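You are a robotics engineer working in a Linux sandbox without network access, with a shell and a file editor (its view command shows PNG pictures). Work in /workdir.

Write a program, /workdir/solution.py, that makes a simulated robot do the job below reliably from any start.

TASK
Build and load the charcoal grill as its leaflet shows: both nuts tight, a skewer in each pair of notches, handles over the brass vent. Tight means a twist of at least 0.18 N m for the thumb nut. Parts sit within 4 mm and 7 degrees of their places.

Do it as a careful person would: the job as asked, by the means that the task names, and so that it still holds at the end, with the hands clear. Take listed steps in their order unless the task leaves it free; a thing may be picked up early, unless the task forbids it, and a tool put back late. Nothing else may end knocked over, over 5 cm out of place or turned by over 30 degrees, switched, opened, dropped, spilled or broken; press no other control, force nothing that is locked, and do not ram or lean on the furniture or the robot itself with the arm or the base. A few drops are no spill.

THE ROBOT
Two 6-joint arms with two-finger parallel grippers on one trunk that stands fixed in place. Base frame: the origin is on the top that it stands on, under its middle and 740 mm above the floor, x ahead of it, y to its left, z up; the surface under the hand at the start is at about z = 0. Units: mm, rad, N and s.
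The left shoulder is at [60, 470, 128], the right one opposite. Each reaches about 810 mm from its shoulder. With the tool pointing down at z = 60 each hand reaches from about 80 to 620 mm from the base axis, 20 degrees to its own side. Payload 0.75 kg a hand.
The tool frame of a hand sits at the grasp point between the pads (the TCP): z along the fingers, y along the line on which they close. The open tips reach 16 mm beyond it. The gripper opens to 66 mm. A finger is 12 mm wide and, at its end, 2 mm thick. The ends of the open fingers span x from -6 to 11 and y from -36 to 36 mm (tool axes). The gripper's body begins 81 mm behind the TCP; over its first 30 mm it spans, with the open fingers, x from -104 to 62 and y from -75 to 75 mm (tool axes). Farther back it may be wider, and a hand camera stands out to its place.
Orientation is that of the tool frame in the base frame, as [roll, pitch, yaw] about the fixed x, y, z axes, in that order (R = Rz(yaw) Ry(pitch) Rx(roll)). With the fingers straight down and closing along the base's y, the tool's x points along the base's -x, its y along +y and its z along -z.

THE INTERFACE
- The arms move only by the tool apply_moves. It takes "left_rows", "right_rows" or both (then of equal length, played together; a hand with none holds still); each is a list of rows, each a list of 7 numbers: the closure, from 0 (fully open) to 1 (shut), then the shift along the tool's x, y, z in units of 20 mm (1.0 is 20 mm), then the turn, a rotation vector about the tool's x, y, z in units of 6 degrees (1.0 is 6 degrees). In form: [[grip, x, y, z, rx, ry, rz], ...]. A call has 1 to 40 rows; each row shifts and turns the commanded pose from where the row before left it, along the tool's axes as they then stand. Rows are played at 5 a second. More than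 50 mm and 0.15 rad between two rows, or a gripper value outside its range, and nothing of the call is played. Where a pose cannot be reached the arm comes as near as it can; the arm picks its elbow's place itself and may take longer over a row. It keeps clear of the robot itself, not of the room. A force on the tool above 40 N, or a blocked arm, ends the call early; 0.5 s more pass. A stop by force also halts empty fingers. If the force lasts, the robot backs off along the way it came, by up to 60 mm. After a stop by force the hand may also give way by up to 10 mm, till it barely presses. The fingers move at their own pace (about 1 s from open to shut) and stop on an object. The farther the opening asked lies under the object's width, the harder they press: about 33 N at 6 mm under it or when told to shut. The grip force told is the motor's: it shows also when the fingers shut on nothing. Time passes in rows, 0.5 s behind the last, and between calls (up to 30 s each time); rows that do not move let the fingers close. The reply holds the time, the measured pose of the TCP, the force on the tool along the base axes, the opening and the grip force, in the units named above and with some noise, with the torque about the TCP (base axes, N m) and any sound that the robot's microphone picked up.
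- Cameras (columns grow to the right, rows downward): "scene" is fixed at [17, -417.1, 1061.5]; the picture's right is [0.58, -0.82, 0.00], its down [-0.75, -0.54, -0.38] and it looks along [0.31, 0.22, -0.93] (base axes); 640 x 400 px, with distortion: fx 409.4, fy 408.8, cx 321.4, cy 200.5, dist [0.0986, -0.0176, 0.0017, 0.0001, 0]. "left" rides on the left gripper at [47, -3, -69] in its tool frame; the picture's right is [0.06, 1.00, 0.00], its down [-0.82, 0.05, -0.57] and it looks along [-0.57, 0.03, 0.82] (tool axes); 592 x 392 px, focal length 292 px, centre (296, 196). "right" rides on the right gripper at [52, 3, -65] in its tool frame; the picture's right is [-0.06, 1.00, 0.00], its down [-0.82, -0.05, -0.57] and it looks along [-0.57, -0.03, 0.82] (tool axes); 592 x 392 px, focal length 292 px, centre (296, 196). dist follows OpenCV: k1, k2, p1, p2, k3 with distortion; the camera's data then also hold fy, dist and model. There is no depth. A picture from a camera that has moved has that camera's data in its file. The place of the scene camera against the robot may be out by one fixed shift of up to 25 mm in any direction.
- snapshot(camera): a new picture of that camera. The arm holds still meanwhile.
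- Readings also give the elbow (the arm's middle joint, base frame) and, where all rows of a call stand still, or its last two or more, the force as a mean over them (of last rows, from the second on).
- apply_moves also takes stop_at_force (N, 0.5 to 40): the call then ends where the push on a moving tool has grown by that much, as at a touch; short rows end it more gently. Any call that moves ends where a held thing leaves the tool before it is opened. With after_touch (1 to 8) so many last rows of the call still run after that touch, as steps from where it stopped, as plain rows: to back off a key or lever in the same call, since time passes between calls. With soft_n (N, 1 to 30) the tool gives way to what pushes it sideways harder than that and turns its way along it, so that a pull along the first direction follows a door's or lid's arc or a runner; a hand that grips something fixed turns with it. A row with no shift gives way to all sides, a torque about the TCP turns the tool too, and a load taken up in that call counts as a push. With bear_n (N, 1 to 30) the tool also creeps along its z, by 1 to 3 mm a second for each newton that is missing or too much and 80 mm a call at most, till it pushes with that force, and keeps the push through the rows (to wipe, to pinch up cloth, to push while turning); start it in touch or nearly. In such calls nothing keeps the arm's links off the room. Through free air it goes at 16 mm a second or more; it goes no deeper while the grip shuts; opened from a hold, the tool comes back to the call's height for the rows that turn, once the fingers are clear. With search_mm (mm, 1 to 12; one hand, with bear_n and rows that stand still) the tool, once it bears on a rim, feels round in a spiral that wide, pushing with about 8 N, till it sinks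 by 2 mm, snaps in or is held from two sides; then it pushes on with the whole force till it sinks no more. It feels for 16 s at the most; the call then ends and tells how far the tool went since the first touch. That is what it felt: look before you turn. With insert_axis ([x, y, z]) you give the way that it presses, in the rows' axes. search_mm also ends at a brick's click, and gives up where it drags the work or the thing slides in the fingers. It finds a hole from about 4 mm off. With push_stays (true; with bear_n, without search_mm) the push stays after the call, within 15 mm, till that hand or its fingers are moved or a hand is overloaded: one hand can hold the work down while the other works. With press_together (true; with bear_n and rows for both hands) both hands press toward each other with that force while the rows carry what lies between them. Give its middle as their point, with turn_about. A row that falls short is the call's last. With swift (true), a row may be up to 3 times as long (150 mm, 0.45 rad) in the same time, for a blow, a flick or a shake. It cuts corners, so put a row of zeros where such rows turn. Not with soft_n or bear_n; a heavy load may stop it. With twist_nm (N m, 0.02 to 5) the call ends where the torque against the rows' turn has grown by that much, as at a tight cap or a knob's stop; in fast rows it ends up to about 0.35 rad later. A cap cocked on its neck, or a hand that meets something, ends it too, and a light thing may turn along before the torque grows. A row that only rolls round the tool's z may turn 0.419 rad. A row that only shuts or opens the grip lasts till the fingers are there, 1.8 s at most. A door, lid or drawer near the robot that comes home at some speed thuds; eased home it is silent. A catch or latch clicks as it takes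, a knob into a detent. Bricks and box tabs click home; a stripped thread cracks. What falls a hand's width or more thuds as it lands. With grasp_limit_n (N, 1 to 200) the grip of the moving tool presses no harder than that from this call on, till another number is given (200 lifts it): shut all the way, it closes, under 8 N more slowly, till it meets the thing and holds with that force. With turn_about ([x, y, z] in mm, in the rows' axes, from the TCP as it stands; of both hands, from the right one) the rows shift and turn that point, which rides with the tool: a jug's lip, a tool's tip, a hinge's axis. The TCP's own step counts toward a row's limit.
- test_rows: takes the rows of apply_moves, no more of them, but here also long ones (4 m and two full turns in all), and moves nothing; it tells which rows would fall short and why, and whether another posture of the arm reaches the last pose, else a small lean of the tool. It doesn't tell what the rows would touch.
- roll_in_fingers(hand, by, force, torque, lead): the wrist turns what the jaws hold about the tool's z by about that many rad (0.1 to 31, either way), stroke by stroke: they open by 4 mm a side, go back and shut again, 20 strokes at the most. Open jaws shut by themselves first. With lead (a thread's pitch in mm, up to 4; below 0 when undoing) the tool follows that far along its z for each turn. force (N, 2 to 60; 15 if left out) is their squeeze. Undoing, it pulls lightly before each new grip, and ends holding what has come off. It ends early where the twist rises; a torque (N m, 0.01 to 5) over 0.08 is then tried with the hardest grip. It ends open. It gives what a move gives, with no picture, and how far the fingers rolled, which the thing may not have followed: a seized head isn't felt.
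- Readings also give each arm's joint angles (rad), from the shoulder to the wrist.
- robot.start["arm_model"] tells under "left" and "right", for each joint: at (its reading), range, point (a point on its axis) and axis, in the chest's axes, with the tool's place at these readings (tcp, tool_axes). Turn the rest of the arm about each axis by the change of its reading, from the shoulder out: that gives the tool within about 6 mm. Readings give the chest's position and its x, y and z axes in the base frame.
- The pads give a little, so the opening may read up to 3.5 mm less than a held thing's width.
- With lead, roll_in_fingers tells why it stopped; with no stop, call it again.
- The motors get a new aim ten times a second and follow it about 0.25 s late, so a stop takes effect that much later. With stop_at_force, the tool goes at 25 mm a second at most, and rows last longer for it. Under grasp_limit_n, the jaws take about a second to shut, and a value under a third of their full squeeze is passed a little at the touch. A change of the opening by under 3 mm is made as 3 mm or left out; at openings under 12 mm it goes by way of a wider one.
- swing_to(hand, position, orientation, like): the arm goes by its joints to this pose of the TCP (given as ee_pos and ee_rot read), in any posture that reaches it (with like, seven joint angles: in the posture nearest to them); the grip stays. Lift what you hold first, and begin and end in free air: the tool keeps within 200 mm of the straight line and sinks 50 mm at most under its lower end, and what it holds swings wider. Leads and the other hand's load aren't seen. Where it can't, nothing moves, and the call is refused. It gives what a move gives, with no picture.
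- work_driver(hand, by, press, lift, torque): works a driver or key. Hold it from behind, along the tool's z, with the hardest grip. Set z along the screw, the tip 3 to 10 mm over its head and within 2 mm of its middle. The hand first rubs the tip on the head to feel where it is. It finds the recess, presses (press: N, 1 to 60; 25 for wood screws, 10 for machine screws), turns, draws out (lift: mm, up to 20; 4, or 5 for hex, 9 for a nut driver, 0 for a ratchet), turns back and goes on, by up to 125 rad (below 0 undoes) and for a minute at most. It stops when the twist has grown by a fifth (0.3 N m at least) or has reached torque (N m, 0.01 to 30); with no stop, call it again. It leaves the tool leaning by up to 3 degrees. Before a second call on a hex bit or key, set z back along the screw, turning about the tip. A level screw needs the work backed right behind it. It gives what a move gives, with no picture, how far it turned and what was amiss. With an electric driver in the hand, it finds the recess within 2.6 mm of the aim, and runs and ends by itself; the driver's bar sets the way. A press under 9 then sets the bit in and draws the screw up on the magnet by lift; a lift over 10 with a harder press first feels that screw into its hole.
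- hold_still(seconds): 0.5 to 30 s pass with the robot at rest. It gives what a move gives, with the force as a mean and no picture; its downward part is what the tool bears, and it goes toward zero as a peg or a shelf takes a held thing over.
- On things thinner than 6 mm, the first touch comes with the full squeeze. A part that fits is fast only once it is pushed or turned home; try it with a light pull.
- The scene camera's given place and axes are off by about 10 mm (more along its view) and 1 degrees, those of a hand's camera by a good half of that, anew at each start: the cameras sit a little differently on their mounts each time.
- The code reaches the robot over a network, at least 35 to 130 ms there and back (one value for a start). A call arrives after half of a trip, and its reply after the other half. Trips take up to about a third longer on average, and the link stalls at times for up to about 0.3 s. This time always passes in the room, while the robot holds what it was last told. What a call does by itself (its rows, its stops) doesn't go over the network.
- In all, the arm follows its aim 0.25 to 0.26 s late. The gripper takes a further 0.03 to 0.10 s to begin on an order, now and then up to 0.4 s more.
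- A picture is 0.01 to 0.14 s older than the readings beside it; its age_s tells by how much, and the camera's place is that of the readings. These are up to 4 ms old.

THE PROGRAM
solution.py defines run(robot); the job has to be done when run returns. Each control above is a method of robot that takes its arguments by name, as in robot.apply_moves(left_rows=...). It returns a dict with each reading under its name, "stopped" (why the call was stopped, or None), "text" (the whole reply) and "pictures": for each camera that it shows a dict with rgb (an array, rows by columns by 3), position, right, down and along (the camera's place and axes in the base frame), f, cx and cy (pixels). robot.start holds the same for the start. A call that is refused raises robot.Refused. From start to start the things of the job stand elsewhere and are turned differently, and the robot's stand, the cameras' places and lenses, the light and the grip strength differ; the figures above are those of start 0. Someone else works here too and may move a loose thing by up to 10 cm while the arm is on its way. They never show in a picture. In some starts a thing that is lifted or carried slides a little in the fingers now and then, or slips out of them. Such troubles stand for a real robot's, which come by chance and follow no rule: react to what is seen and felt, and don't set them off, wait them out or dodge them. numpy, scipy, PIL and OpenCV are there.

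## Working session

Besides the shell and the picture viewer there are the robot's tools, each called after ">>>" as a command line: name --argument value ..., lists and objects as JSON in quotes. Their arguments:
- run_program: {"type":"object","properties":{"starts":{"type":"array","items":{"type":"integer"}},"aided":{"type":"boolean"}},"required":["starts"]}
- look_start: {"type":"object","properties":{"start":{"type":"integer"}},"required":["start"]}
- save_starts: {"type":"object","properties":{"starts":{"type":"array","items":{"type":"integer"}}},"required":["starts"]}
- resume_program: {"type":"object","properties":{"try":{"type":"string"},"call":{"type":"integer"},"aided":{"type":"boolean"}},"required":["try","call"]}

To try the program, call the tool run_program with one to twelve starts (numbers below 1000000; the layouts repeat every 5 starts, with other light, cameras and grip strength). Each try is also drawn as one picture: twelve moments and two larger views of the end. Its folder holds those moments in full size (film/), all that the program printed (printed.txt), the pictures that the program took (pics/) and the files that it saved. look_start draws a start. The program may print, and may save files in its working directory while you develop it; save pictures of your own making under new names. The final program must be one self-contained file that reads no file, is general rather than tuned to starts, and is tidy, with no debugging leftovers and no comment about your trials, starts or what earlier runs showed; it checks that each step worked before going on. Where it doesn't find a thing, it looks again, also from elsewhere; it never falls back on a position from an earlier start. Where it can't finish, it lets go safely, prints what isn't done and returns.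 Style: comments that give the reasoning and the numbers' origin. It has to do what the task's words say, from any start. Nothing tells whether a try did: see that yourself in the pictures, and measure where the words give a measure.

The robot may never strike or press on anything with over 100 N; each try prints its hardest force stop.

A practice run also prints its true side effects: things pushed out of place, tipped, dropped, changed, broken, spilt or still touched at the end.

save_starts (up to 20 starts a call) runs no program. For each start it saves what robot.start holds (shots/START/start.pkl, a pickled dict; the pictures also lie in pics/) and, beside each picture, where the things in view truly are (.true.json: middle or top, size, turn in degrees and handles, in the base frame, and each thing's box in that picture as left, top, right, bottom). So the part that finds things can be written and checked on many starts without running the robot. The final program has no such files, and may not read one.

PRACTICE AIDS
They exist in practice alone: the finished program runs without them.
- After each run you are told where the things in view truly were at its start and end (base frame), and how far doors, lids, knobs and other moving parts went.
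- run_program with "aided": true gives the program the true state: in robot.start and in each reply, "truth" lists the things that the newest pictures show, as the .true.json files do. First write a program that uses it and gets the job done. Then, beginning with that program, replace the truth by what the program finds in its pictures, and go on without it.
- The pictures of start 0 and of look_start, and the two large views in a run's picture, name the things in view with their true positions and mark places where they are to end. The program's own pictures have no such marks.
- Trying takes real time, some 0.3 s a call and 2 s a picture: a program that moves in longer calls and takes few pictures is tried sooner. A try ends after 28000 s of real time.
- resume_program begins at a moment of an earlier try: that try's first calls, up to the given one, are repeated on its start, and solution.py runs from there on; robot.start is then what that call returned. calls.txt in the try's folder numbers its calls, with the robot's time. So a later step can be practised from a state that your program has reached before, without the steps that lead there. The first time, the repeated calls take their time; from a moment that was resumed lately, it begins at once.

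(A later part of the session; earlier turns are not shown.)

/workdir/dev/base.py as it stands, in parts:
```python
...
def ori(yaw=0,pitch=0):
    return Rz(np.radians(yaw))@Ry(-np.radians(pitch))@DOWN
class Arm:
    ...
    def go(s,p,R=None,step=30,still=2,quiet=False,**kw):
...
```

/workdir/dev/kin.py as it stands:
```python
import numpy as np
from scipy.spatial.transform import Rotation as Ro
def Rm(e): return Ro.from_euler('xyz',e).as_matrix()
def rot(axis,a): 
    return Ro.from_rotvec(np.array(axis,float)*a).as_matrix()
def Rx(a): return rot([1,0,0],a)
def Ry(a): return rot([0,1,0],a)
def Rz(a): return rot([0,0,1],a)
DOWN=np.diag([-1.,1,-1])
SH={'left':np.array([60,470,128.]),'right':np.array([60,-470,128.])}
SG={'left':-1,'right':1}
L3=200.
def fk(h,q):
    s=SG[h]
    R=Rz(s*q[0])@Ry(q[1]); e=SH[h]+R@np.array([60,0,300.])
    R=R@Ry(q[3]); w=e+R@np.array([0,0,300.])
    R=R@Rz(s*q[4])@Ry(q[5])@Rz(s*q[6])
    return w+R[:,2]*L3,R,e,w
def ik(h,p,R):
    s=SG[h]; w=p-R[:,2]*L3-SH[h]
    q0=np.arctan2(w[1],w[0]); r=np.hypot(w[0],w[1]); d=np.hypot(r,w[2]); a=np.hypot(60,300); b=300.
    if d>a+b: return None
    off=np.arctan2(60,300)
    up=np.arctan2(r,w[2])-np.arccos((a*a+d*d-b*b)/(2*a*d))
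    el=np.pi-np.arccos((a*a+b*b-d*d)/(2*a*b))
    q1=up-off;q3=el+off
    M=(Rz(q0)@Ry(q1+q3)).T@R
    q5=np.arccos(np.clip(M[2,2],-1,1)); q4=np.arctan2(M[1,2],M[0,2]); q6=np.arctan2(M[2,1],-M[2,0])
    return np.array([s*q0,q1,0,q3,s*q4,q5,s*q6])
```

>>> run_program --starts '[0]'

```text
start 0: the program ran to its end; ended at 28 s after 25 calls; force stops 0; side effects: none; picture: runs/004_start0/film.png
truly, at the start (base frame, mm): grill case middle [248.0, -140.0, 53.0], turned -90.0 degrees; long firebrick middle [273.0, 31.0, 39.0], turned 4.0 degrees; long firebrick middle [275.0, 89.0, 39.0], turned -18.0 degrees; long firebrick middle [412.0, 37.0, 39.0], turned -14.0 degrees; long firebrick middle [407.0, 101.0, 39.0], turned -6.0 degrees; short firebrick middle [211.0, 144.0, 39.0], turned 6.0 degrees; short firebrick middle [367.0, 154.0, 39.0], turned -2.0 degrees; fire grate middle [491.0, -469.0, 9.0], turned -76.0 degrees; charcoal log middle [483.0, -41.0, 13.0], turned 0.0 degrees; charcoal log middle [383.0, -89.0, 13.0], turned -1.0 degrees; charcoal log middle [482.0, -241.0, 13.0], turned 0.0 degrees; brick clamp middle [262.0, 220.0, 14.0], turned -80.0 degrees; brick clamp middle [425.0, 244.0, 14.0], turned -118.0 degrees; skewer rest middle [339.0, -194.0, 10.0], turned -91.0 degrees; skewer rest middle [437.0, -115.0, 10.0], turned -94.0 degrees; tuna skewer middle [254.0, -392.0, 15.0], turned -65.0 degrees
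truly, at the end (base frame, mm): grill case middle [248.0, -140.0, 53.0], turned -90.0 degrees; long firebrick middle [273.0, 31.0, 39.0], turned 4.0 degrees; long firebrick middle [275.0, 89.0, 39.0], turned -18.0 degrees; long firebrick middle [412.0, 37.0, 39.0], turned -14.0 degrees; long firebrick middle [407.0, 101.0, 39.0], turned -6.0 degrees; short firebrick middle [211.0, 144.0, 39.0], turned 6.0 degrees; short firebrick middle [367.0, 154.0, 39.0], turned -2.0 degrees; fire grate middle [491.0, -469.0, 9.0], turned -76.0 degrees; charcoal log middle [483.0, -41.0, 13.0], turned 0.0 degrees; charcoal log middle [383.0, -89.0, 13.0], turned -1.0 degrees; charcoal log middle [482.0, -241.0, 13.0], turned 0.0 degrees; brick clamp middle [262.0, 220.0, 14.0], turned -80.0 degrees; brick clamp middle [425.0, 244.0, 14.0], turned -118.0 degrees; skewer rest middle [339.0, -194.0, 10.0], turned -91.0 degrees; skewer rest middle [437.0, -115.0, 10.0], turned -94.0 degrees; tuna skewer middle [274.0, -433.0, 15.0], turned -65.0 degrees
right cmd [ 300. -380.  250.] err [ 2.1  0.7 -1.4] [0.09 0.11 0.03] [5.2, 3.0, 1.3] None 2.2 []
left cmd [501.2 113.  344.7] err [ 2.38 -0.53 -9.83] [0.53 0.96 0.2 ] [9.5, -9.8, 7.2] None 4.5 []
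unreachable left [497.72   8.03 344.73]
left cmd [455.2   8.  271.1] err [-4.02  0.67  1.58] [ 0.17  0.24 -0.15] [-4.7, 7.4, -3.7] None 6.7 []
left cmd [575.1  70.7 185.7] err [-0.23  2.83  0.57] [0.12 0.38 0.41] [-7.7, 6.5, -1.8] None 8.9 []
left cmd [517.1  76.3 123.5] err [ -0.5   -0.31 -11.3 ] [0.53 0.96 0.03] [7.4, -8.8, -0.8] None 10.5 []
left cmd [498.1 -23.  134.9] err [-2.48  0.54  1.11] [-0.28  0.28 -0.22] [-8.1, 11.8, -2.1] None 12.4 []
left cmd [300. 250. 280.] err [ 1.3 -1.  -1.2] [-0.21  0.   -0.09] [4.0, -3.8, 2.0] None 16.0 []
right cmd [ 605.2 -263.   259.3] err [-1.33 -1.45 -1.34] [ 0.2   0.67 -0.3 ] [-8.8, -4.0, -2.5] None 19.2 []
right cmd [ 576.2 -163.7  282.1] err [-0.99  1.19 -0.31] [0.04 0.23 0.06] [-8.8, -6.7, -5.6] None 21.0 []
right cmd [ 566.2 -158.   185.7] err [  1.47  -0.15 -14.03] [-0.75  1.37 -0.34] [10.0, 6.4, 1.4] None 22.9 []
right cmd [ 562.7 -263.   185.7] err [  1.37  -0.05 -11.03] [-0.39  1.26 -0.34] [7.8, 4.8, 0.6] None 24.7 []
right cmd [ 504.  -265.8  123.5] err [ 0.54 -0.98 -6.3 ] [-0.24  0.94 -0.33] [6.5, 3.4, -0.4] None 26.3 []
right cmd [ 507.5 -160.8  123.5] err [-1.56 -0.68  0.1 ] [ 0.06  0.12 -0.06] [-4.4, -4.5, -0.5] None 28.2 []
```

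```bash
cd /workdir && cat > dev/mont.py <<'E'
import sys,glob
from PIL import Image, ImageDraw
def mont(files,out,cols=3,scale=1.0,rot=0,crop=None):
    ims=[]
    for f in files:
        im=Image.open(f).convert('RGB')
        if crop: im=im.crop(crop)
        if rot: im=im.rotate(rot)
        im=im.resize((int(im.width*scale),int(im.height*scale)),Image.LANCZOS)
        ImageDraw.Draw(im).text((3,3),f.split('/')[-1],fill=(255,255,0))
        ims.append(im)
    w=max(i.width for i in ims);h=max(i.height for i in ims)
    W=Image.new('RGB',(w*min(cols,len(ims)),h*((len(ims)+cols-1)//cols)))
    for k,im in enumerate(ims): W.paste(im,((k%cols)*w,(k//cols)*h))
    W.save(out)
if __name__=='__main__':
    import argparse
    a=argparse.ArgumentParser();a.add_argument('files',nargs='+');a.add_argument('-c',type=int,default=3);a.add_argument('-s',type=float,default=1);a.add_argument('-r',type=int,default=0);a.add_argument('-o',default='/workdir/v/a.png');a.add_argument('--crop',type=int,nargs=4)
    a=a.parse_args();mont(a.files,a.o,a.c,a.s,a.r,a.crop)
E
python3 dev/mont.py $(ls runs/004_start0/pics/*.png | grep -v 000_) -r 180 -c 3
```

```text
(no output)
```

View /workdir/v/a.png

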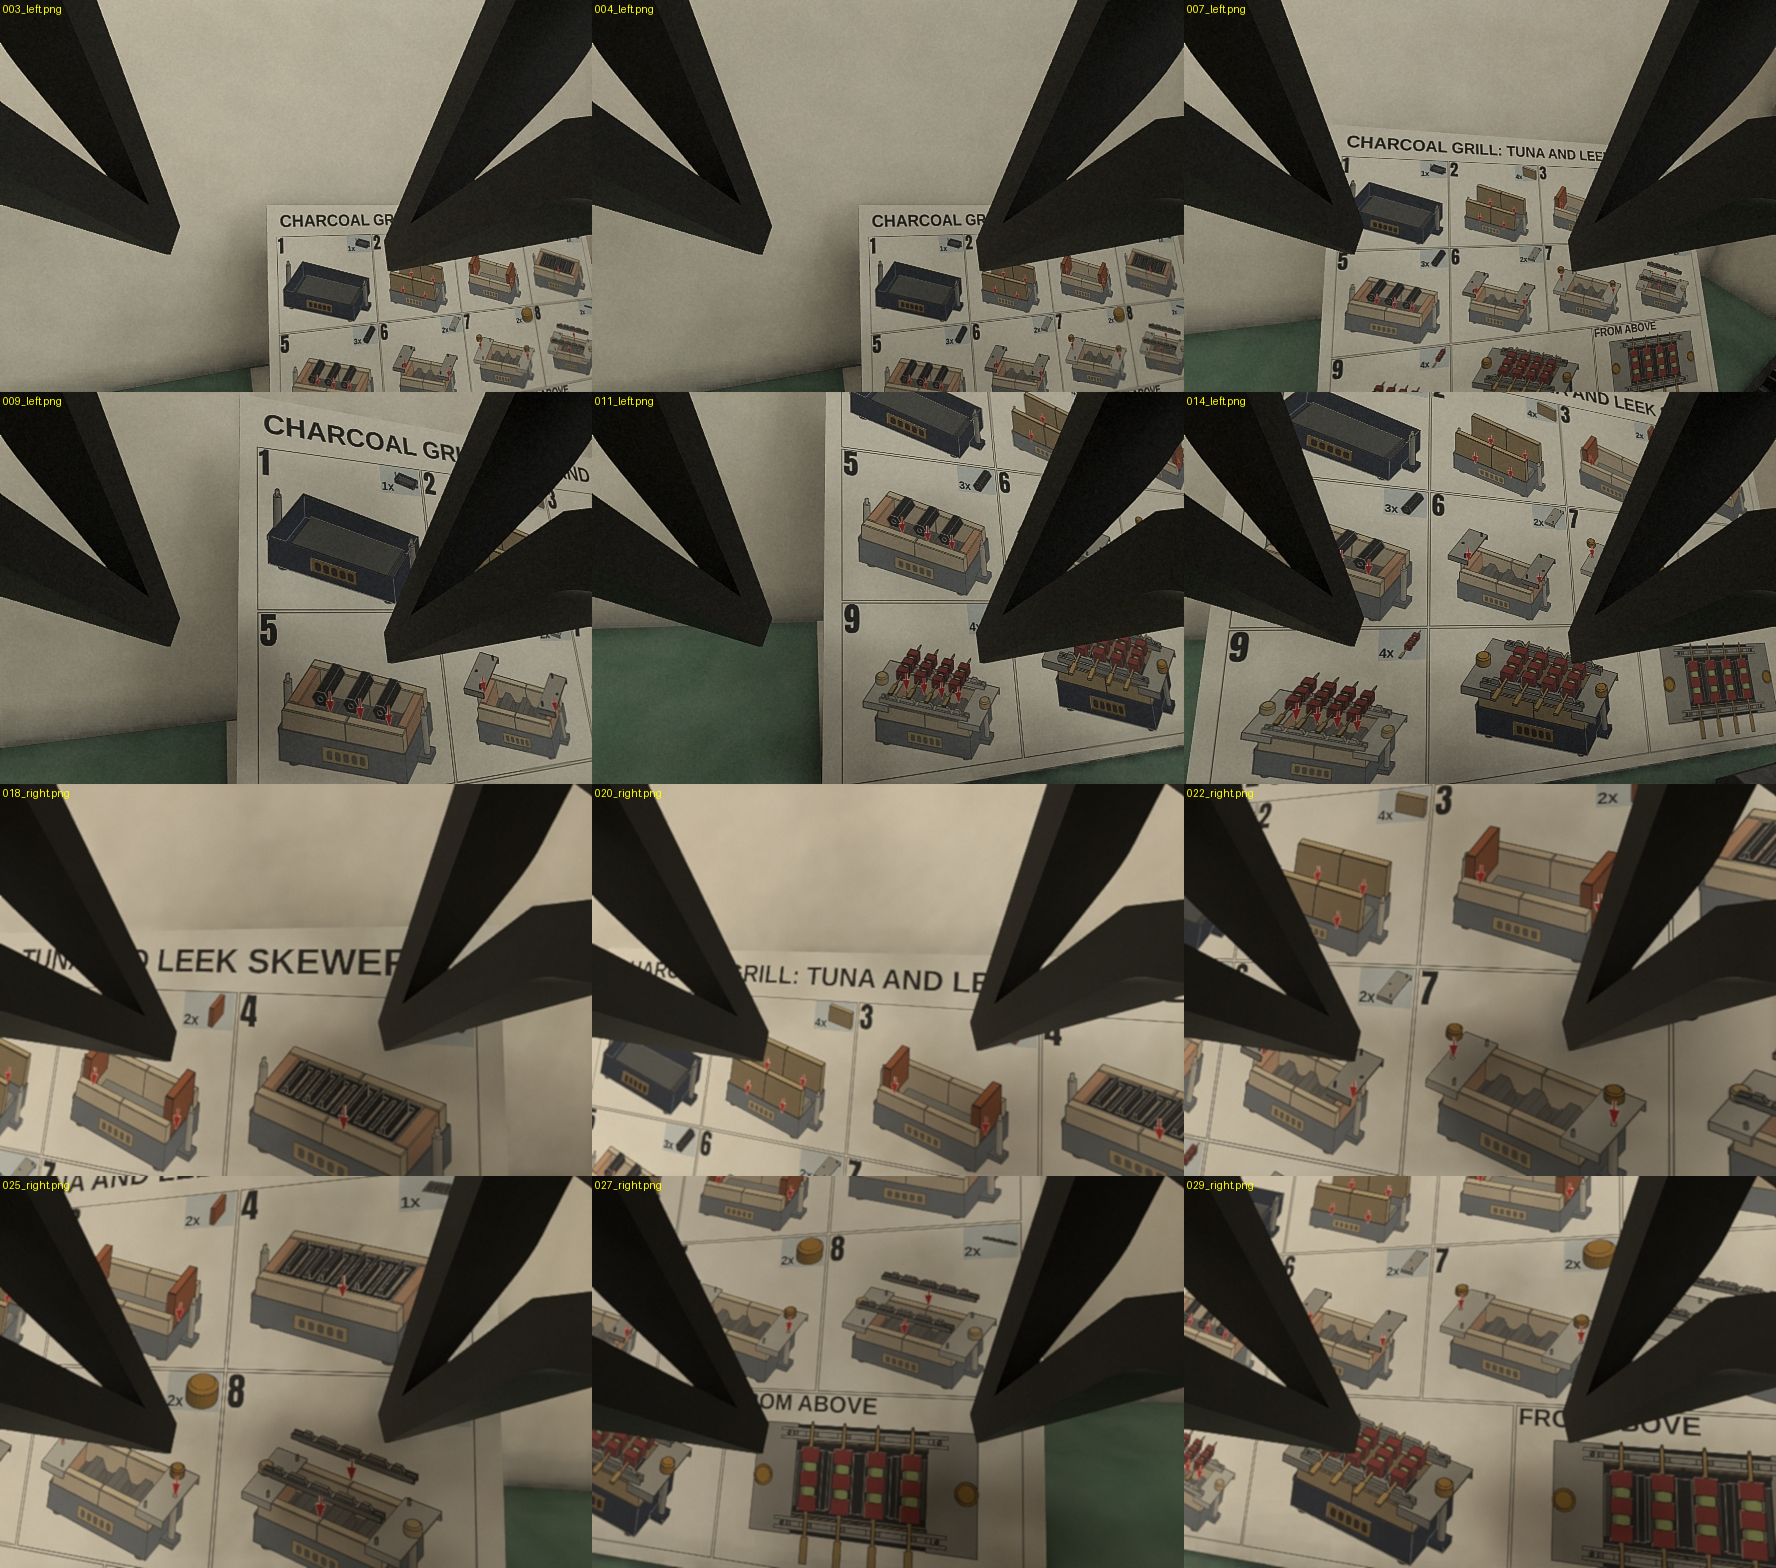

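```bash
cd /workdir && python3 - <<'E'
from PIL import Image
P='runs/004_start0/pics/'
items=[('009_left',(250,50,450,220)),('009_left',(260,240,460,392)),('009_left',(440,240,592,380)),('014_left',(250,110,400,240)),('014_left',(260,235,460,380)),('014_left',(450,240,592,360)),('022_right',(230,220,480,392)),('027_right',(140,230,410,392)),('025_right',(240,230,460,392))]
W=Image.new('RGB',(1950,1500))
for k,(f,b) in enumerate(items):
    im=Image.open(P+f+'.png').rotate(180).crop(b); s=min(650/im.width,500/im.height)
    im=im.resize((int(im.width*s),int(im.height*s)),Image.BICUBIC).point(lambda v:min(255,int(v*1.5)))
    W.paste(im,((k%3)*650,(k//3)*500))
W.save('v/a.png')
E
```

```text
(no output)
```

View /workdir/v/a.png

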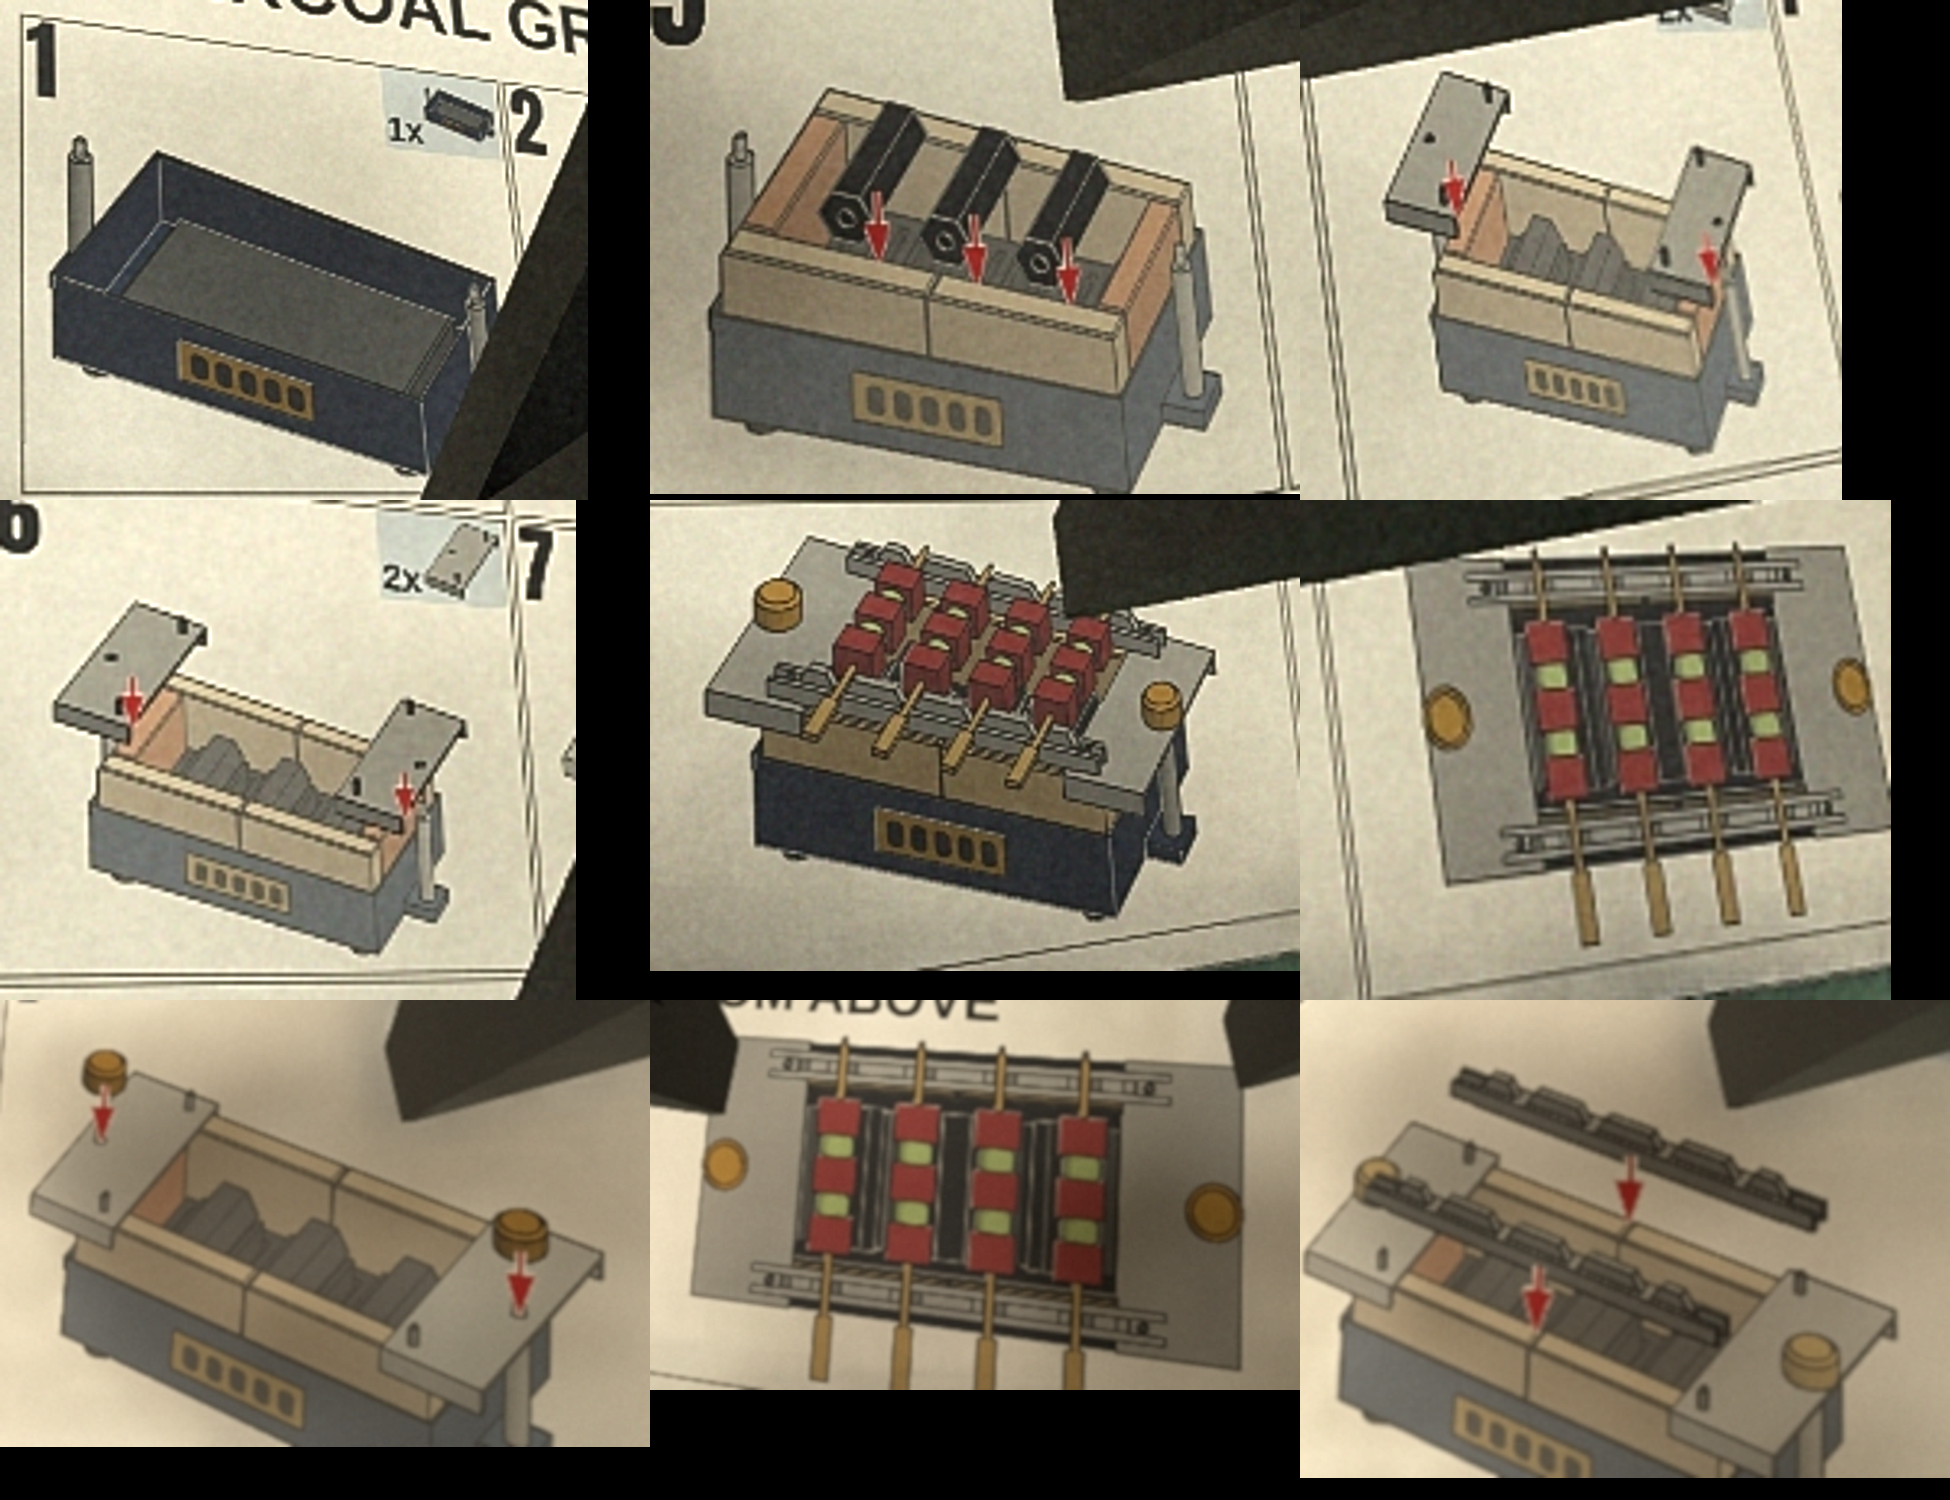

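```bash
cd /workdir && cat >> dev/base.py <<'E'

class Log:
    """wraps the robot and stores every call"""
    def __init__(s,robot):
        s.r=robot;s.start=robot.start;s.Refused=robot.Refused;s.log=[('start',{},robot.start)]
    def __getattr__(s,n):
        f=getattr(s.r,n)
        def g(**kw):
            o=f(**kw); s.log.append((n,kw,o)); return o
        return g
    def save(s): pickle.dump(s.log,open('log.pkl','wb'))
def lookat(A,P,yaw,pitch,dist,ray=(-0.3,0,0.954)):
    R=ori(yaw,pitch); d=R@np.array(ray)
    return np.array(P,float)-d*dist-R@np.array([47,0,-69]),R
E
cat > solution.py <<'E'
import sys; sys.path.insert(0,'/workdir/dev')
from base import *
def run(robot):
    robot=Log(robot)
    L=Arm(robot,'left');Rr=Arm(robot,'right')
    def view(A,P,yaw,pitch,dist,tag):
        p,R=lookat(A,P,yaw,pitch,dist)
        if ik(A.h,p,R) is None: print('skip',tag); return
        hi=max(A.p[2],p[2],170)
        if np.linalg.norm(p[:2]-A.p[:2])>60 and min(A.p[2],p[2])<150:
            A.go([*A.p[:2],hi],quiet=True,still=0); A.go([*p[:2],hi],R,quiet=True,still=0)
        A.go(p,R,quiet=True); robot.snapshot(camera=A.h); print(len(robot.log)-1,tag,p)
    L.go([300,250,280],ori())
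    C=[248,-140,40]
    view(Rr,C,0,-10,260,'case')
    view(Rr,C,0,10,260,'case')
    view(Rr,[248,-60,40],0,0,200,'case l')
    view(Rr,[248,-220,40],0,0,200,'case r')
    view(Rr,[248,-200,40],90,20,220,'case r')
    view(Rr,[248,-260,70],90,30,150,'post')
    view(Rr,[248,-100,40],90,0,220,'case l')
    view(Rr,[339,-240,10],0,0,130,'rest')
    view(Rr,[339,-194,10],0,0,180,'rest')
    view(Rr,[437,-170,10],0,30,140,'rest')
    view(Rr,[339,-260,10],90,15,125,'rest end')
    view(Rr,[400,-270,10],0,30,130,'nuts')
    view(Rr,[482,-241,10],70,20,140,'log')
    view(Rr,[491,-469,10],10,0,170,'grate')
    view(Rr,[491,-469,10],10,30,170,'grate')
    view(Rr,[491,-469,10],100,20,150,'grate')
    view(Rr,[290,-440,10],25,-10,200,'skewers')
    view(Rr,[254,-392,10],115,15,160,'skewers')
    view(Rr,[210,-420,10],25,0,130,'handles')
    Rr.go([300,-380,250],ori())
    view(L,[262,220,20],0,0,190,'clamp')
    view(L,[425,244,20],-28,0,150,'clamp')
    view(L,[425,244,20],-28,35,150,'clamp')
    view(L,[425,244,20],-118,25,170,'clamp')
    view(L,[275,89,60],-20,0,180,'bricks')
    view(L,[340,100,40],-20,-10,300,'bricks')
    robot.save()
E
```

```text
(no output)
```

>>> run_program --starts '[5]'

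```text
start 5: the program ran to its end; ended at 96 s after 70 calls; force stops 3, the hardest at 95 N; side effects: none; picture: runs/005_start5/film.png
truly, at the start (base frame, mm): grill case middle [248.0, -140.0, 53.0], turned -90.0 degrees; long firebrick middle [273.0, 31.0, 39.0], turned 4.0 degrees; long firebrick middle [275.0, 89.0, 39.0], turned -18.0 degrees; long firebrick middle [412.0, 37.0, 39.0], turned -14.0 degrees; long firebrick middle [407.0, 101.0, 39.0], turned -6.0 degrees; short firebrick middle [211.0, 144.0, 39.0], turned 6.0 degrees; short firebrick middle [367.0, 154.0, 39.0], turned -2.0 degrees; fire grate middle [491.0, -469.0, 9.0], turned -76.0 degrees; charcoal log middle [483.0, -41.0, 13.0], turned 0.0 degrees; charcoal log middle [383.0, -89.0, 13.0], turned -1.0 degrees; charcoal log middle [482.0, -241.0, 13.0], turned 0.0 degrees; brick clamp middle [262.0, 220.0, 14.0], turned -80.0 degrees; brick clamp middle [425.0, 244.0, 14.0], turned -118.0 degrees; skewer rest middle [339.0, -194.0, 10.0], turned -91.0 degrees; skewer rest middle [437.0, -115.0, 10.0], turned -94.0 degrees; tuna skewer middle [254.0, -392.0, 15.0], turned -65.0 degrees
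truly, at the end (base frame, mm): grill case middle [248.0, -140.0, 53.0], turned -90.0 degrees; long firebrick middle [273.0, 31.0, 39.0], turned 4.0 degrees; long firebrick middle [275.0, 89.0, 39.0], turned -18.0 degrees; long firebrick middle [412.0, 37.0, 39.0], turned -14.0 degrees; long firebrick middle [407.0, 101.0, 39.0], turned -6.0 degrees; short firebrick middle [211.0, 144.0, 39.0], turned 6.0 degrees; short firebrick middle [367.0, 154.0, 39.0], turned -2.0 degrees; fire grate middle [491.0, -469.0, 9.0], turned -76.0 degrees; charcoal log middle [483.0, -41.0, 13.0], turned 0.0 degrees; charcoal log middle [383.0, -89.0, 13.0], turned -1.0 degrees; charcoal log middle [482.0, -241.0, 13.0], turned 0.0 degrees; brick clamp middle [262.0, 220.0, 14.0], turned -80.0 degrees; brick clamp middle [425.0, 244.0, 14.0], turned -118.0 degrees; skewer rest middle [358.0, -157.0, 10.0], turned -90.0 degrees; skewer rest middle [437.0, -115.0, 10.0], turned -94.0 degrees; tuna skewer middle [254.0, -392.0, 15.0], turned -65.0 degrees
left cmd [300. 250. 280.] err [ 0.5 -0.2 -1.5] [-0.09  0.4  -0.09] [4.1, -4.0, 2.5] None 2.6 []
3 case [ 248.56 -140.    221.7 ]
5 case [ 186.38 -140.    210.94]
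7 case l [235.  -60.  161.8]
9 case r [ 235.  -220.   161.8]
11 case r [ 248.   -266.04  165.89]
13 post [ 248.   -295.32  135.17]
17 case l [ 248.   -119.    180.88]
21 rest [ 347.   -240.     65.02]
23 rest [ 332.   -194.    112.72]
27 rest [ 409.05 -170.     68.41]
31 rest end [ 339.   -263.83   61.  ]
33 nuts [ 379.42 -270.     61.65]
37 log [ 476.05 -257.33   72.38]
41 grate [ 487.06 -469.69  103.18]
43 grate [ 441.71 -477.69   88.7 ]
45 grate [ 495.07 -492.11   80.32]
49 skewers [ 297.57 -436.47  132.21]
51 skewers [ 263.56 -412.49   90.53]
53 handles [ 217.25 -416.62   65.02]
right cmd [ 300. -380.  250.] err [  6.1   7.8 -51.6] [-30.16  19.04 -71.09] [-4.3, -1.0, -2.5] None 74.3 ['hardest press of base, trunk or arm so far: 71 N', 'stops so far: 8, the hardest at 95 N']
56 clamp [252.   220.   132.26]
60 clamp [426.77 243.06  94.1 ]
62 clamp [388.92 263.18  81.85]
64 clamp [445.19 281.97 102.76]
68 bricks [268.42  91.39 162.72]
70 bricks [335.65 101.58 261.37]
```

```bash
cd /workdir && python3 - <<'E'
import pickle
log=pickle.load(open('runs/005_start5/log.pkl','rb'))
for i,(n,kw,o) in enumerate(log):
    if o['stopped'] or i in (20,22,23,24): 
        extra=[l for l in o['text'].split('\n') if not l.startswith(('left','right','chest','time'))]
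        print(i,n,o['right_ee_pos'],o['right_ee_rot'],o['right_ft_force'],o['stopped'],extra)
E
python3 dev/mont.py $(ls runs/005_start5/pics/*right.png | grep -v 000_ | head -9) -c 3
```

```text
10 apply_moves [238.8, -242.2, 140.3] [3.063, 0.117, -2.259] [3.3, 2.4, -3.8] stopped in row 10 (right hand): the arm was blocked; the commanded pose is now the measured one ['the right upper arm leant on something, up to 45 N', 'hardest press of base, trunk or arm so far: 42 N', 'stops so far: 1', 'stopped in row 10 (right hand): the arm was blocked; the commanded pose is now the measured one']
12 apply_moves [229.4, -250.2, 112.1] [3.056, 0.11, -2.265] [-1.4, 0.5, 9.2] stopped in row 3 (right hand): the force on the tool passed its limit at 95 N (the readings are from after the stop); the commanded pose is now the measured one ['the right upper arm leant on something, up to 72 N', 'hardest press of base, trunk or arm so far: 71 N', 'stops so far: 2, the hardest at 95 N', 'stopped in row 3 (right hand): the force on the tool passed its limit at 95 N (the readings are from after the stop); the commanded pose is now the measured one']
20 apply_moves [321.2, -282.9, 35.3] [-2.775, -0.084, 2.468] [3.1, 2.3, 34.5] None ['hardest press of base, trunk or arm so far: 71 N', 'stops so far: 2, the hardest at 95 N']
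22 apply_moves [343.4, -236.4, 44.5] [-2.733, -0.086, 2.461] [-4.5, -3.7, -0.6] None ['hardest press of base, trunk or arm so far: 71 N', 'stops so far: 2, the hardest at 95 N']Traceback (most recent call last):
  File "<stdin>", line 6, in <module>
KeyError: 'right_ee_pos'
```

View /workdir/v/a.png

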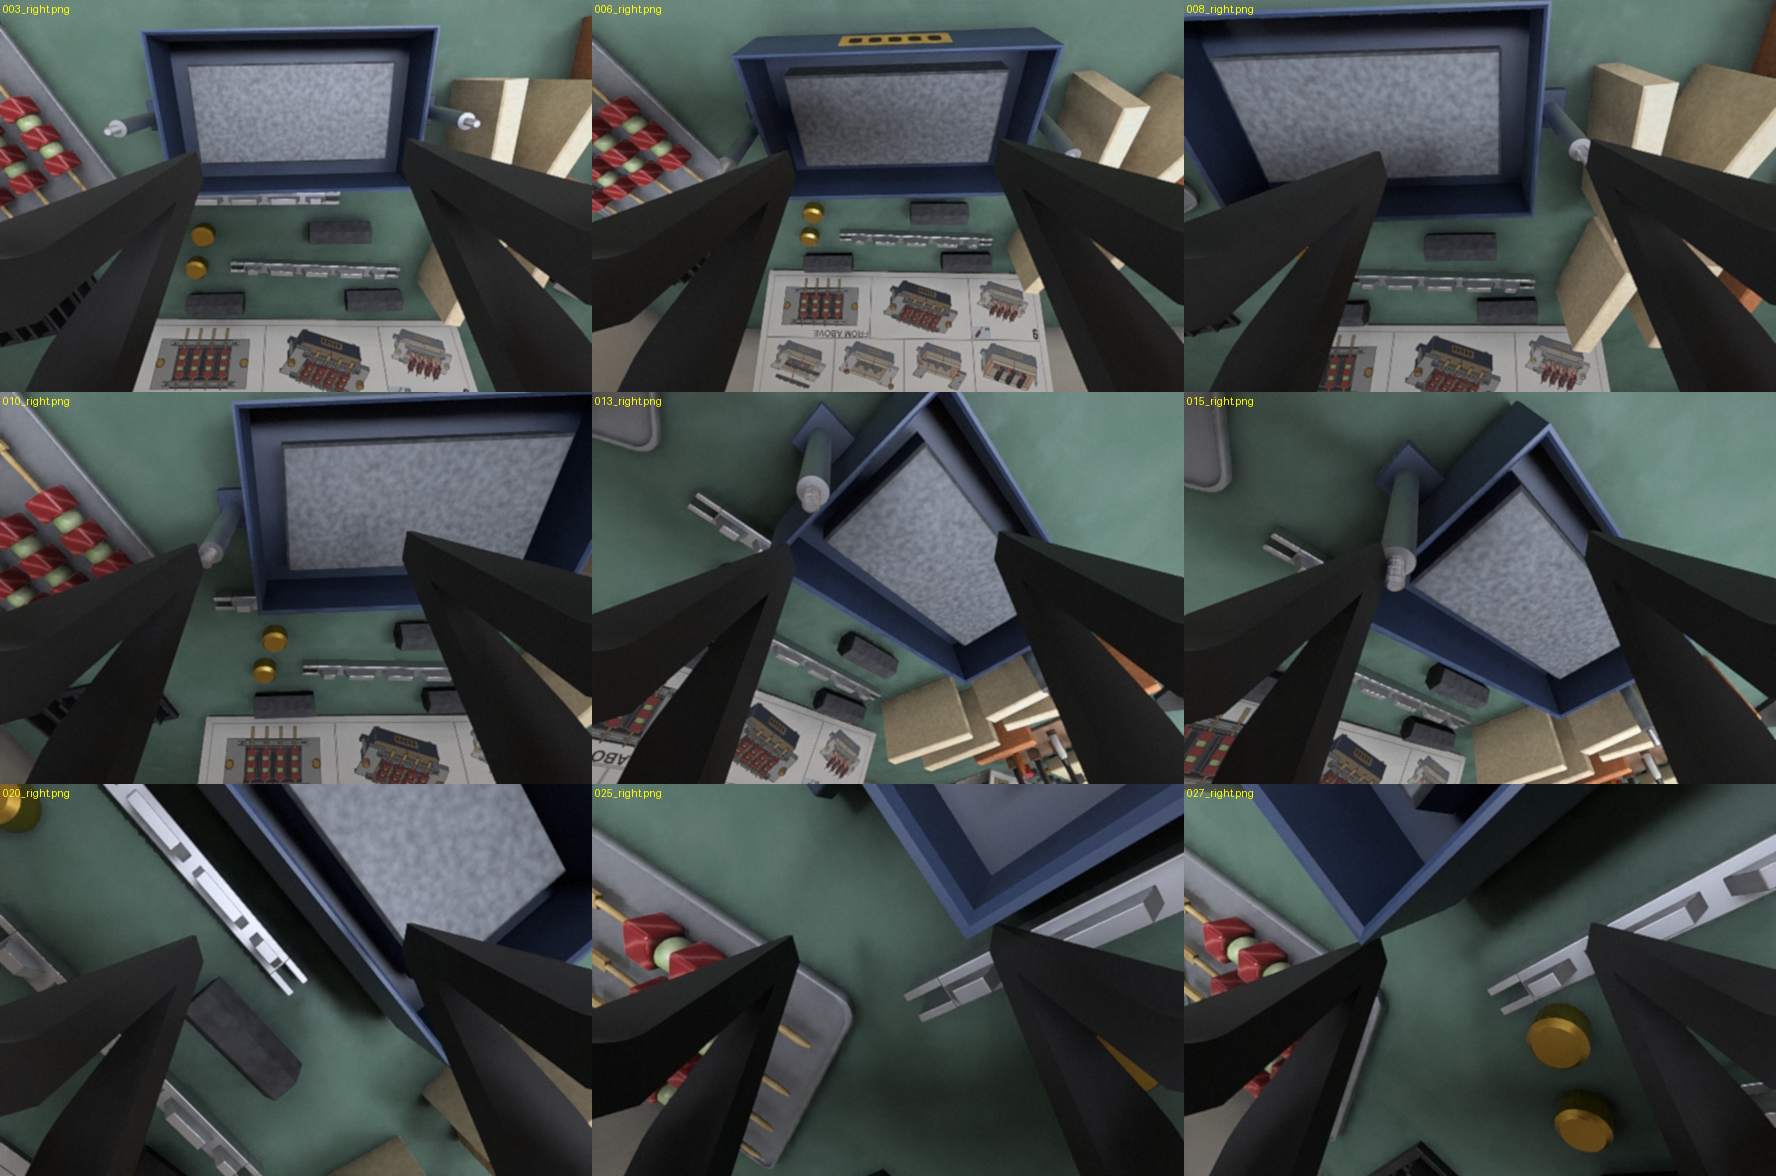

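```bash
cd /workdir && python3 - <<'E'
import pickle
log=pickle.load(open('runs/005_start5/log.pkl','rb'))
print(log[3][2].keys(), {k:v for k,v in log[3][2]['pictures']['right'].items() if k!='rgb'})
for i,(n,kw,o) in enumerate(log):
    if n=='apply_moves' and i<55:
        extra=[l for l in o['text'].split('\n') if not l.startswith(('left','right','chest','time','hardest','stops'))]
        if extra or i<12: print(i,o['right_ee_pos'],o['right_joint angles'],o['right_elbow'],[e[:70] for e in extra])
E
python3 dev/mont.py $(ls runs/005_start5/pics/*left.png | grep -v 000_ ) runs/005_start5/pics/04[0-9]_right.png -c 3; ls runs/005_start5/pics/*.png | xargs -n1 basename | tr '\n' ' '
```

```text
dict_keys(['stopped', 'text', 'taken', 'pictures']) {'position': array([ 216.4, -136.7,  301.8]), 'right': array([ 0.0577,  0.9983, -0.0088]), 'down': array([ 0.8998, -0.0481,  0.4336]), 'along': array([ 0.4324, -0.033 , -0.9011]), 'f': 291.5, 'cx': 296.0, 'cy': 196.0, 'age_s': 0.07}
1 [288.9, -203.0, 305.7] [0.86, 0.016, 0.0, 1.29, 0.003, 1.847, 0.855] [101.8, -420.9, 426.9] []
2 [250.5, -139.1, 225.8] [0.977, 0.134, 0.0, 1.419, 0.138, 1.679, 0.984] [114.9, -388.0, 416.9] []
4 [187.2, -139.0, 208.1] [1.299, -0.042, 0.0, 1.698, -0.169, 1.452, 1.316] [72.9, -425.0, 430.1] []
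6 [234.2, -62.6, 160.6] [1.169, 0.298, 0.0, 1.396, -0.007, 1.447, 1.168] [116.9, -336.8, 397.0] []
8 [234.9, -220.3, 159.0] [0.962, -0.145, 0.0, 1.967, -0.003, 1.326, 0.96] [68.9, -456.8, 433.1] []
10 [238.8, -242.2, 140.3] [0.848, -0.253, 0.0, 2.147, 0.091, 1.136, -0.073] [48.1, -483.1, 432.9] ['the right upper arm leant on something, up to 45 N', 'stopped in row 10 (right hand): the arm was blocked; the commanded pos']
12 [229.4, -250.2, 112.1] [0.85, -0.255, 0.0, 2.25, 0.103, 1.042, -0.079] [48.1, -483.1, 432.9] ['the right upper arm leant on something, up to 72 N', 'stopped in row 3 (right hand): the force on the tool passed its limit ']
14 [242.3, -239.5, 152.1] [0.841, -0.248, 0.0, 2.103, 0.096, 1.182, -0.079] [49.2, -481.9, 433.0] ['the right upper arm leant on something, up to 27 N']
26 [416.1, -261.4, 33.1] [0.77, 0.494, 0.0, 1.651, -0.532, 1.302, 1.564] [200.0, -335.1, 364.0] ['stopped in row 5 (right hand): the force on the tool passed its limit ']
42 [273.9, -509.2, 150.0] [0.236, -0.531, 0.0, 2.4, -0.483, 1.243, 0.815] [-38.0, -493.0, 417.0] ['the right upper arm leant on something, up to 33 N', 'stopped in row 7 (right hand): the arm was blocked (upper arm on somet']
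44 [302.9, -549.9, 140.3] [-0.361, -0.206, 0.0, 2.103, 0.056, 1.375, -1.339] [57.0, -468.9, 433.9] ['the right forearm leant on something, up to 22 N', 'stopped in row 15 (right hand): the arm was blocked; the commanded pos']
46 [301.6, -547.7, 142.1] [-0.36, -0.209, 0.0, 2.1, 0.063, 1.388, -1.335] [56.0, -469.1, 434.1] ['the right forearm leant on something, up to 12 N', 'stopped in row 2 (right hand): the arm was blocked (forearm on somethi']
47 [196.7, -375.2, 138.4] [0.492, -0.262, 0.0, 2.236, 0.094, 1.639, 0.824] [42.2, -480.1, 433.0] ['the right forearm leant on something, up to 5 N']
50 [177.9, -369.9, 80.4] [0.574, -0.288, 0.0, 2.443, 0.105, 1.34, 0.192] [37.1, -484.9, 433.0] ['the right upper arm leant on something, up to 47 N', 'stopped in row 8 (right hand): the arm was blocked (upper arm on somet']
52 [160.0, -338.4, 62.9] [0.7, -0.052, 0.0, 2.361, 0.185, 1.398, 1.471] [93.1, -442.1, 430.9] ['the right upper arm leant on something, up to 28 N', 'stopped in row 14 (right hand): the force on the tool passed its limit']
000_left.png 000_right.png 000_scene.png 003_right.png 006_right.png 008_right.png 010_right.png 013_right.png 015_right.png 020_right.png 025_right.png 027_right.png 032_right.png 037_right.png 040_right.png 045_right.png 050_right.png 052_right.png 055_right.png 060_right.png 062_right.png 065_right.png 068_left.png 073_left.png 076_left.png 078_left.png 083_left.png 086_left.png 
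```

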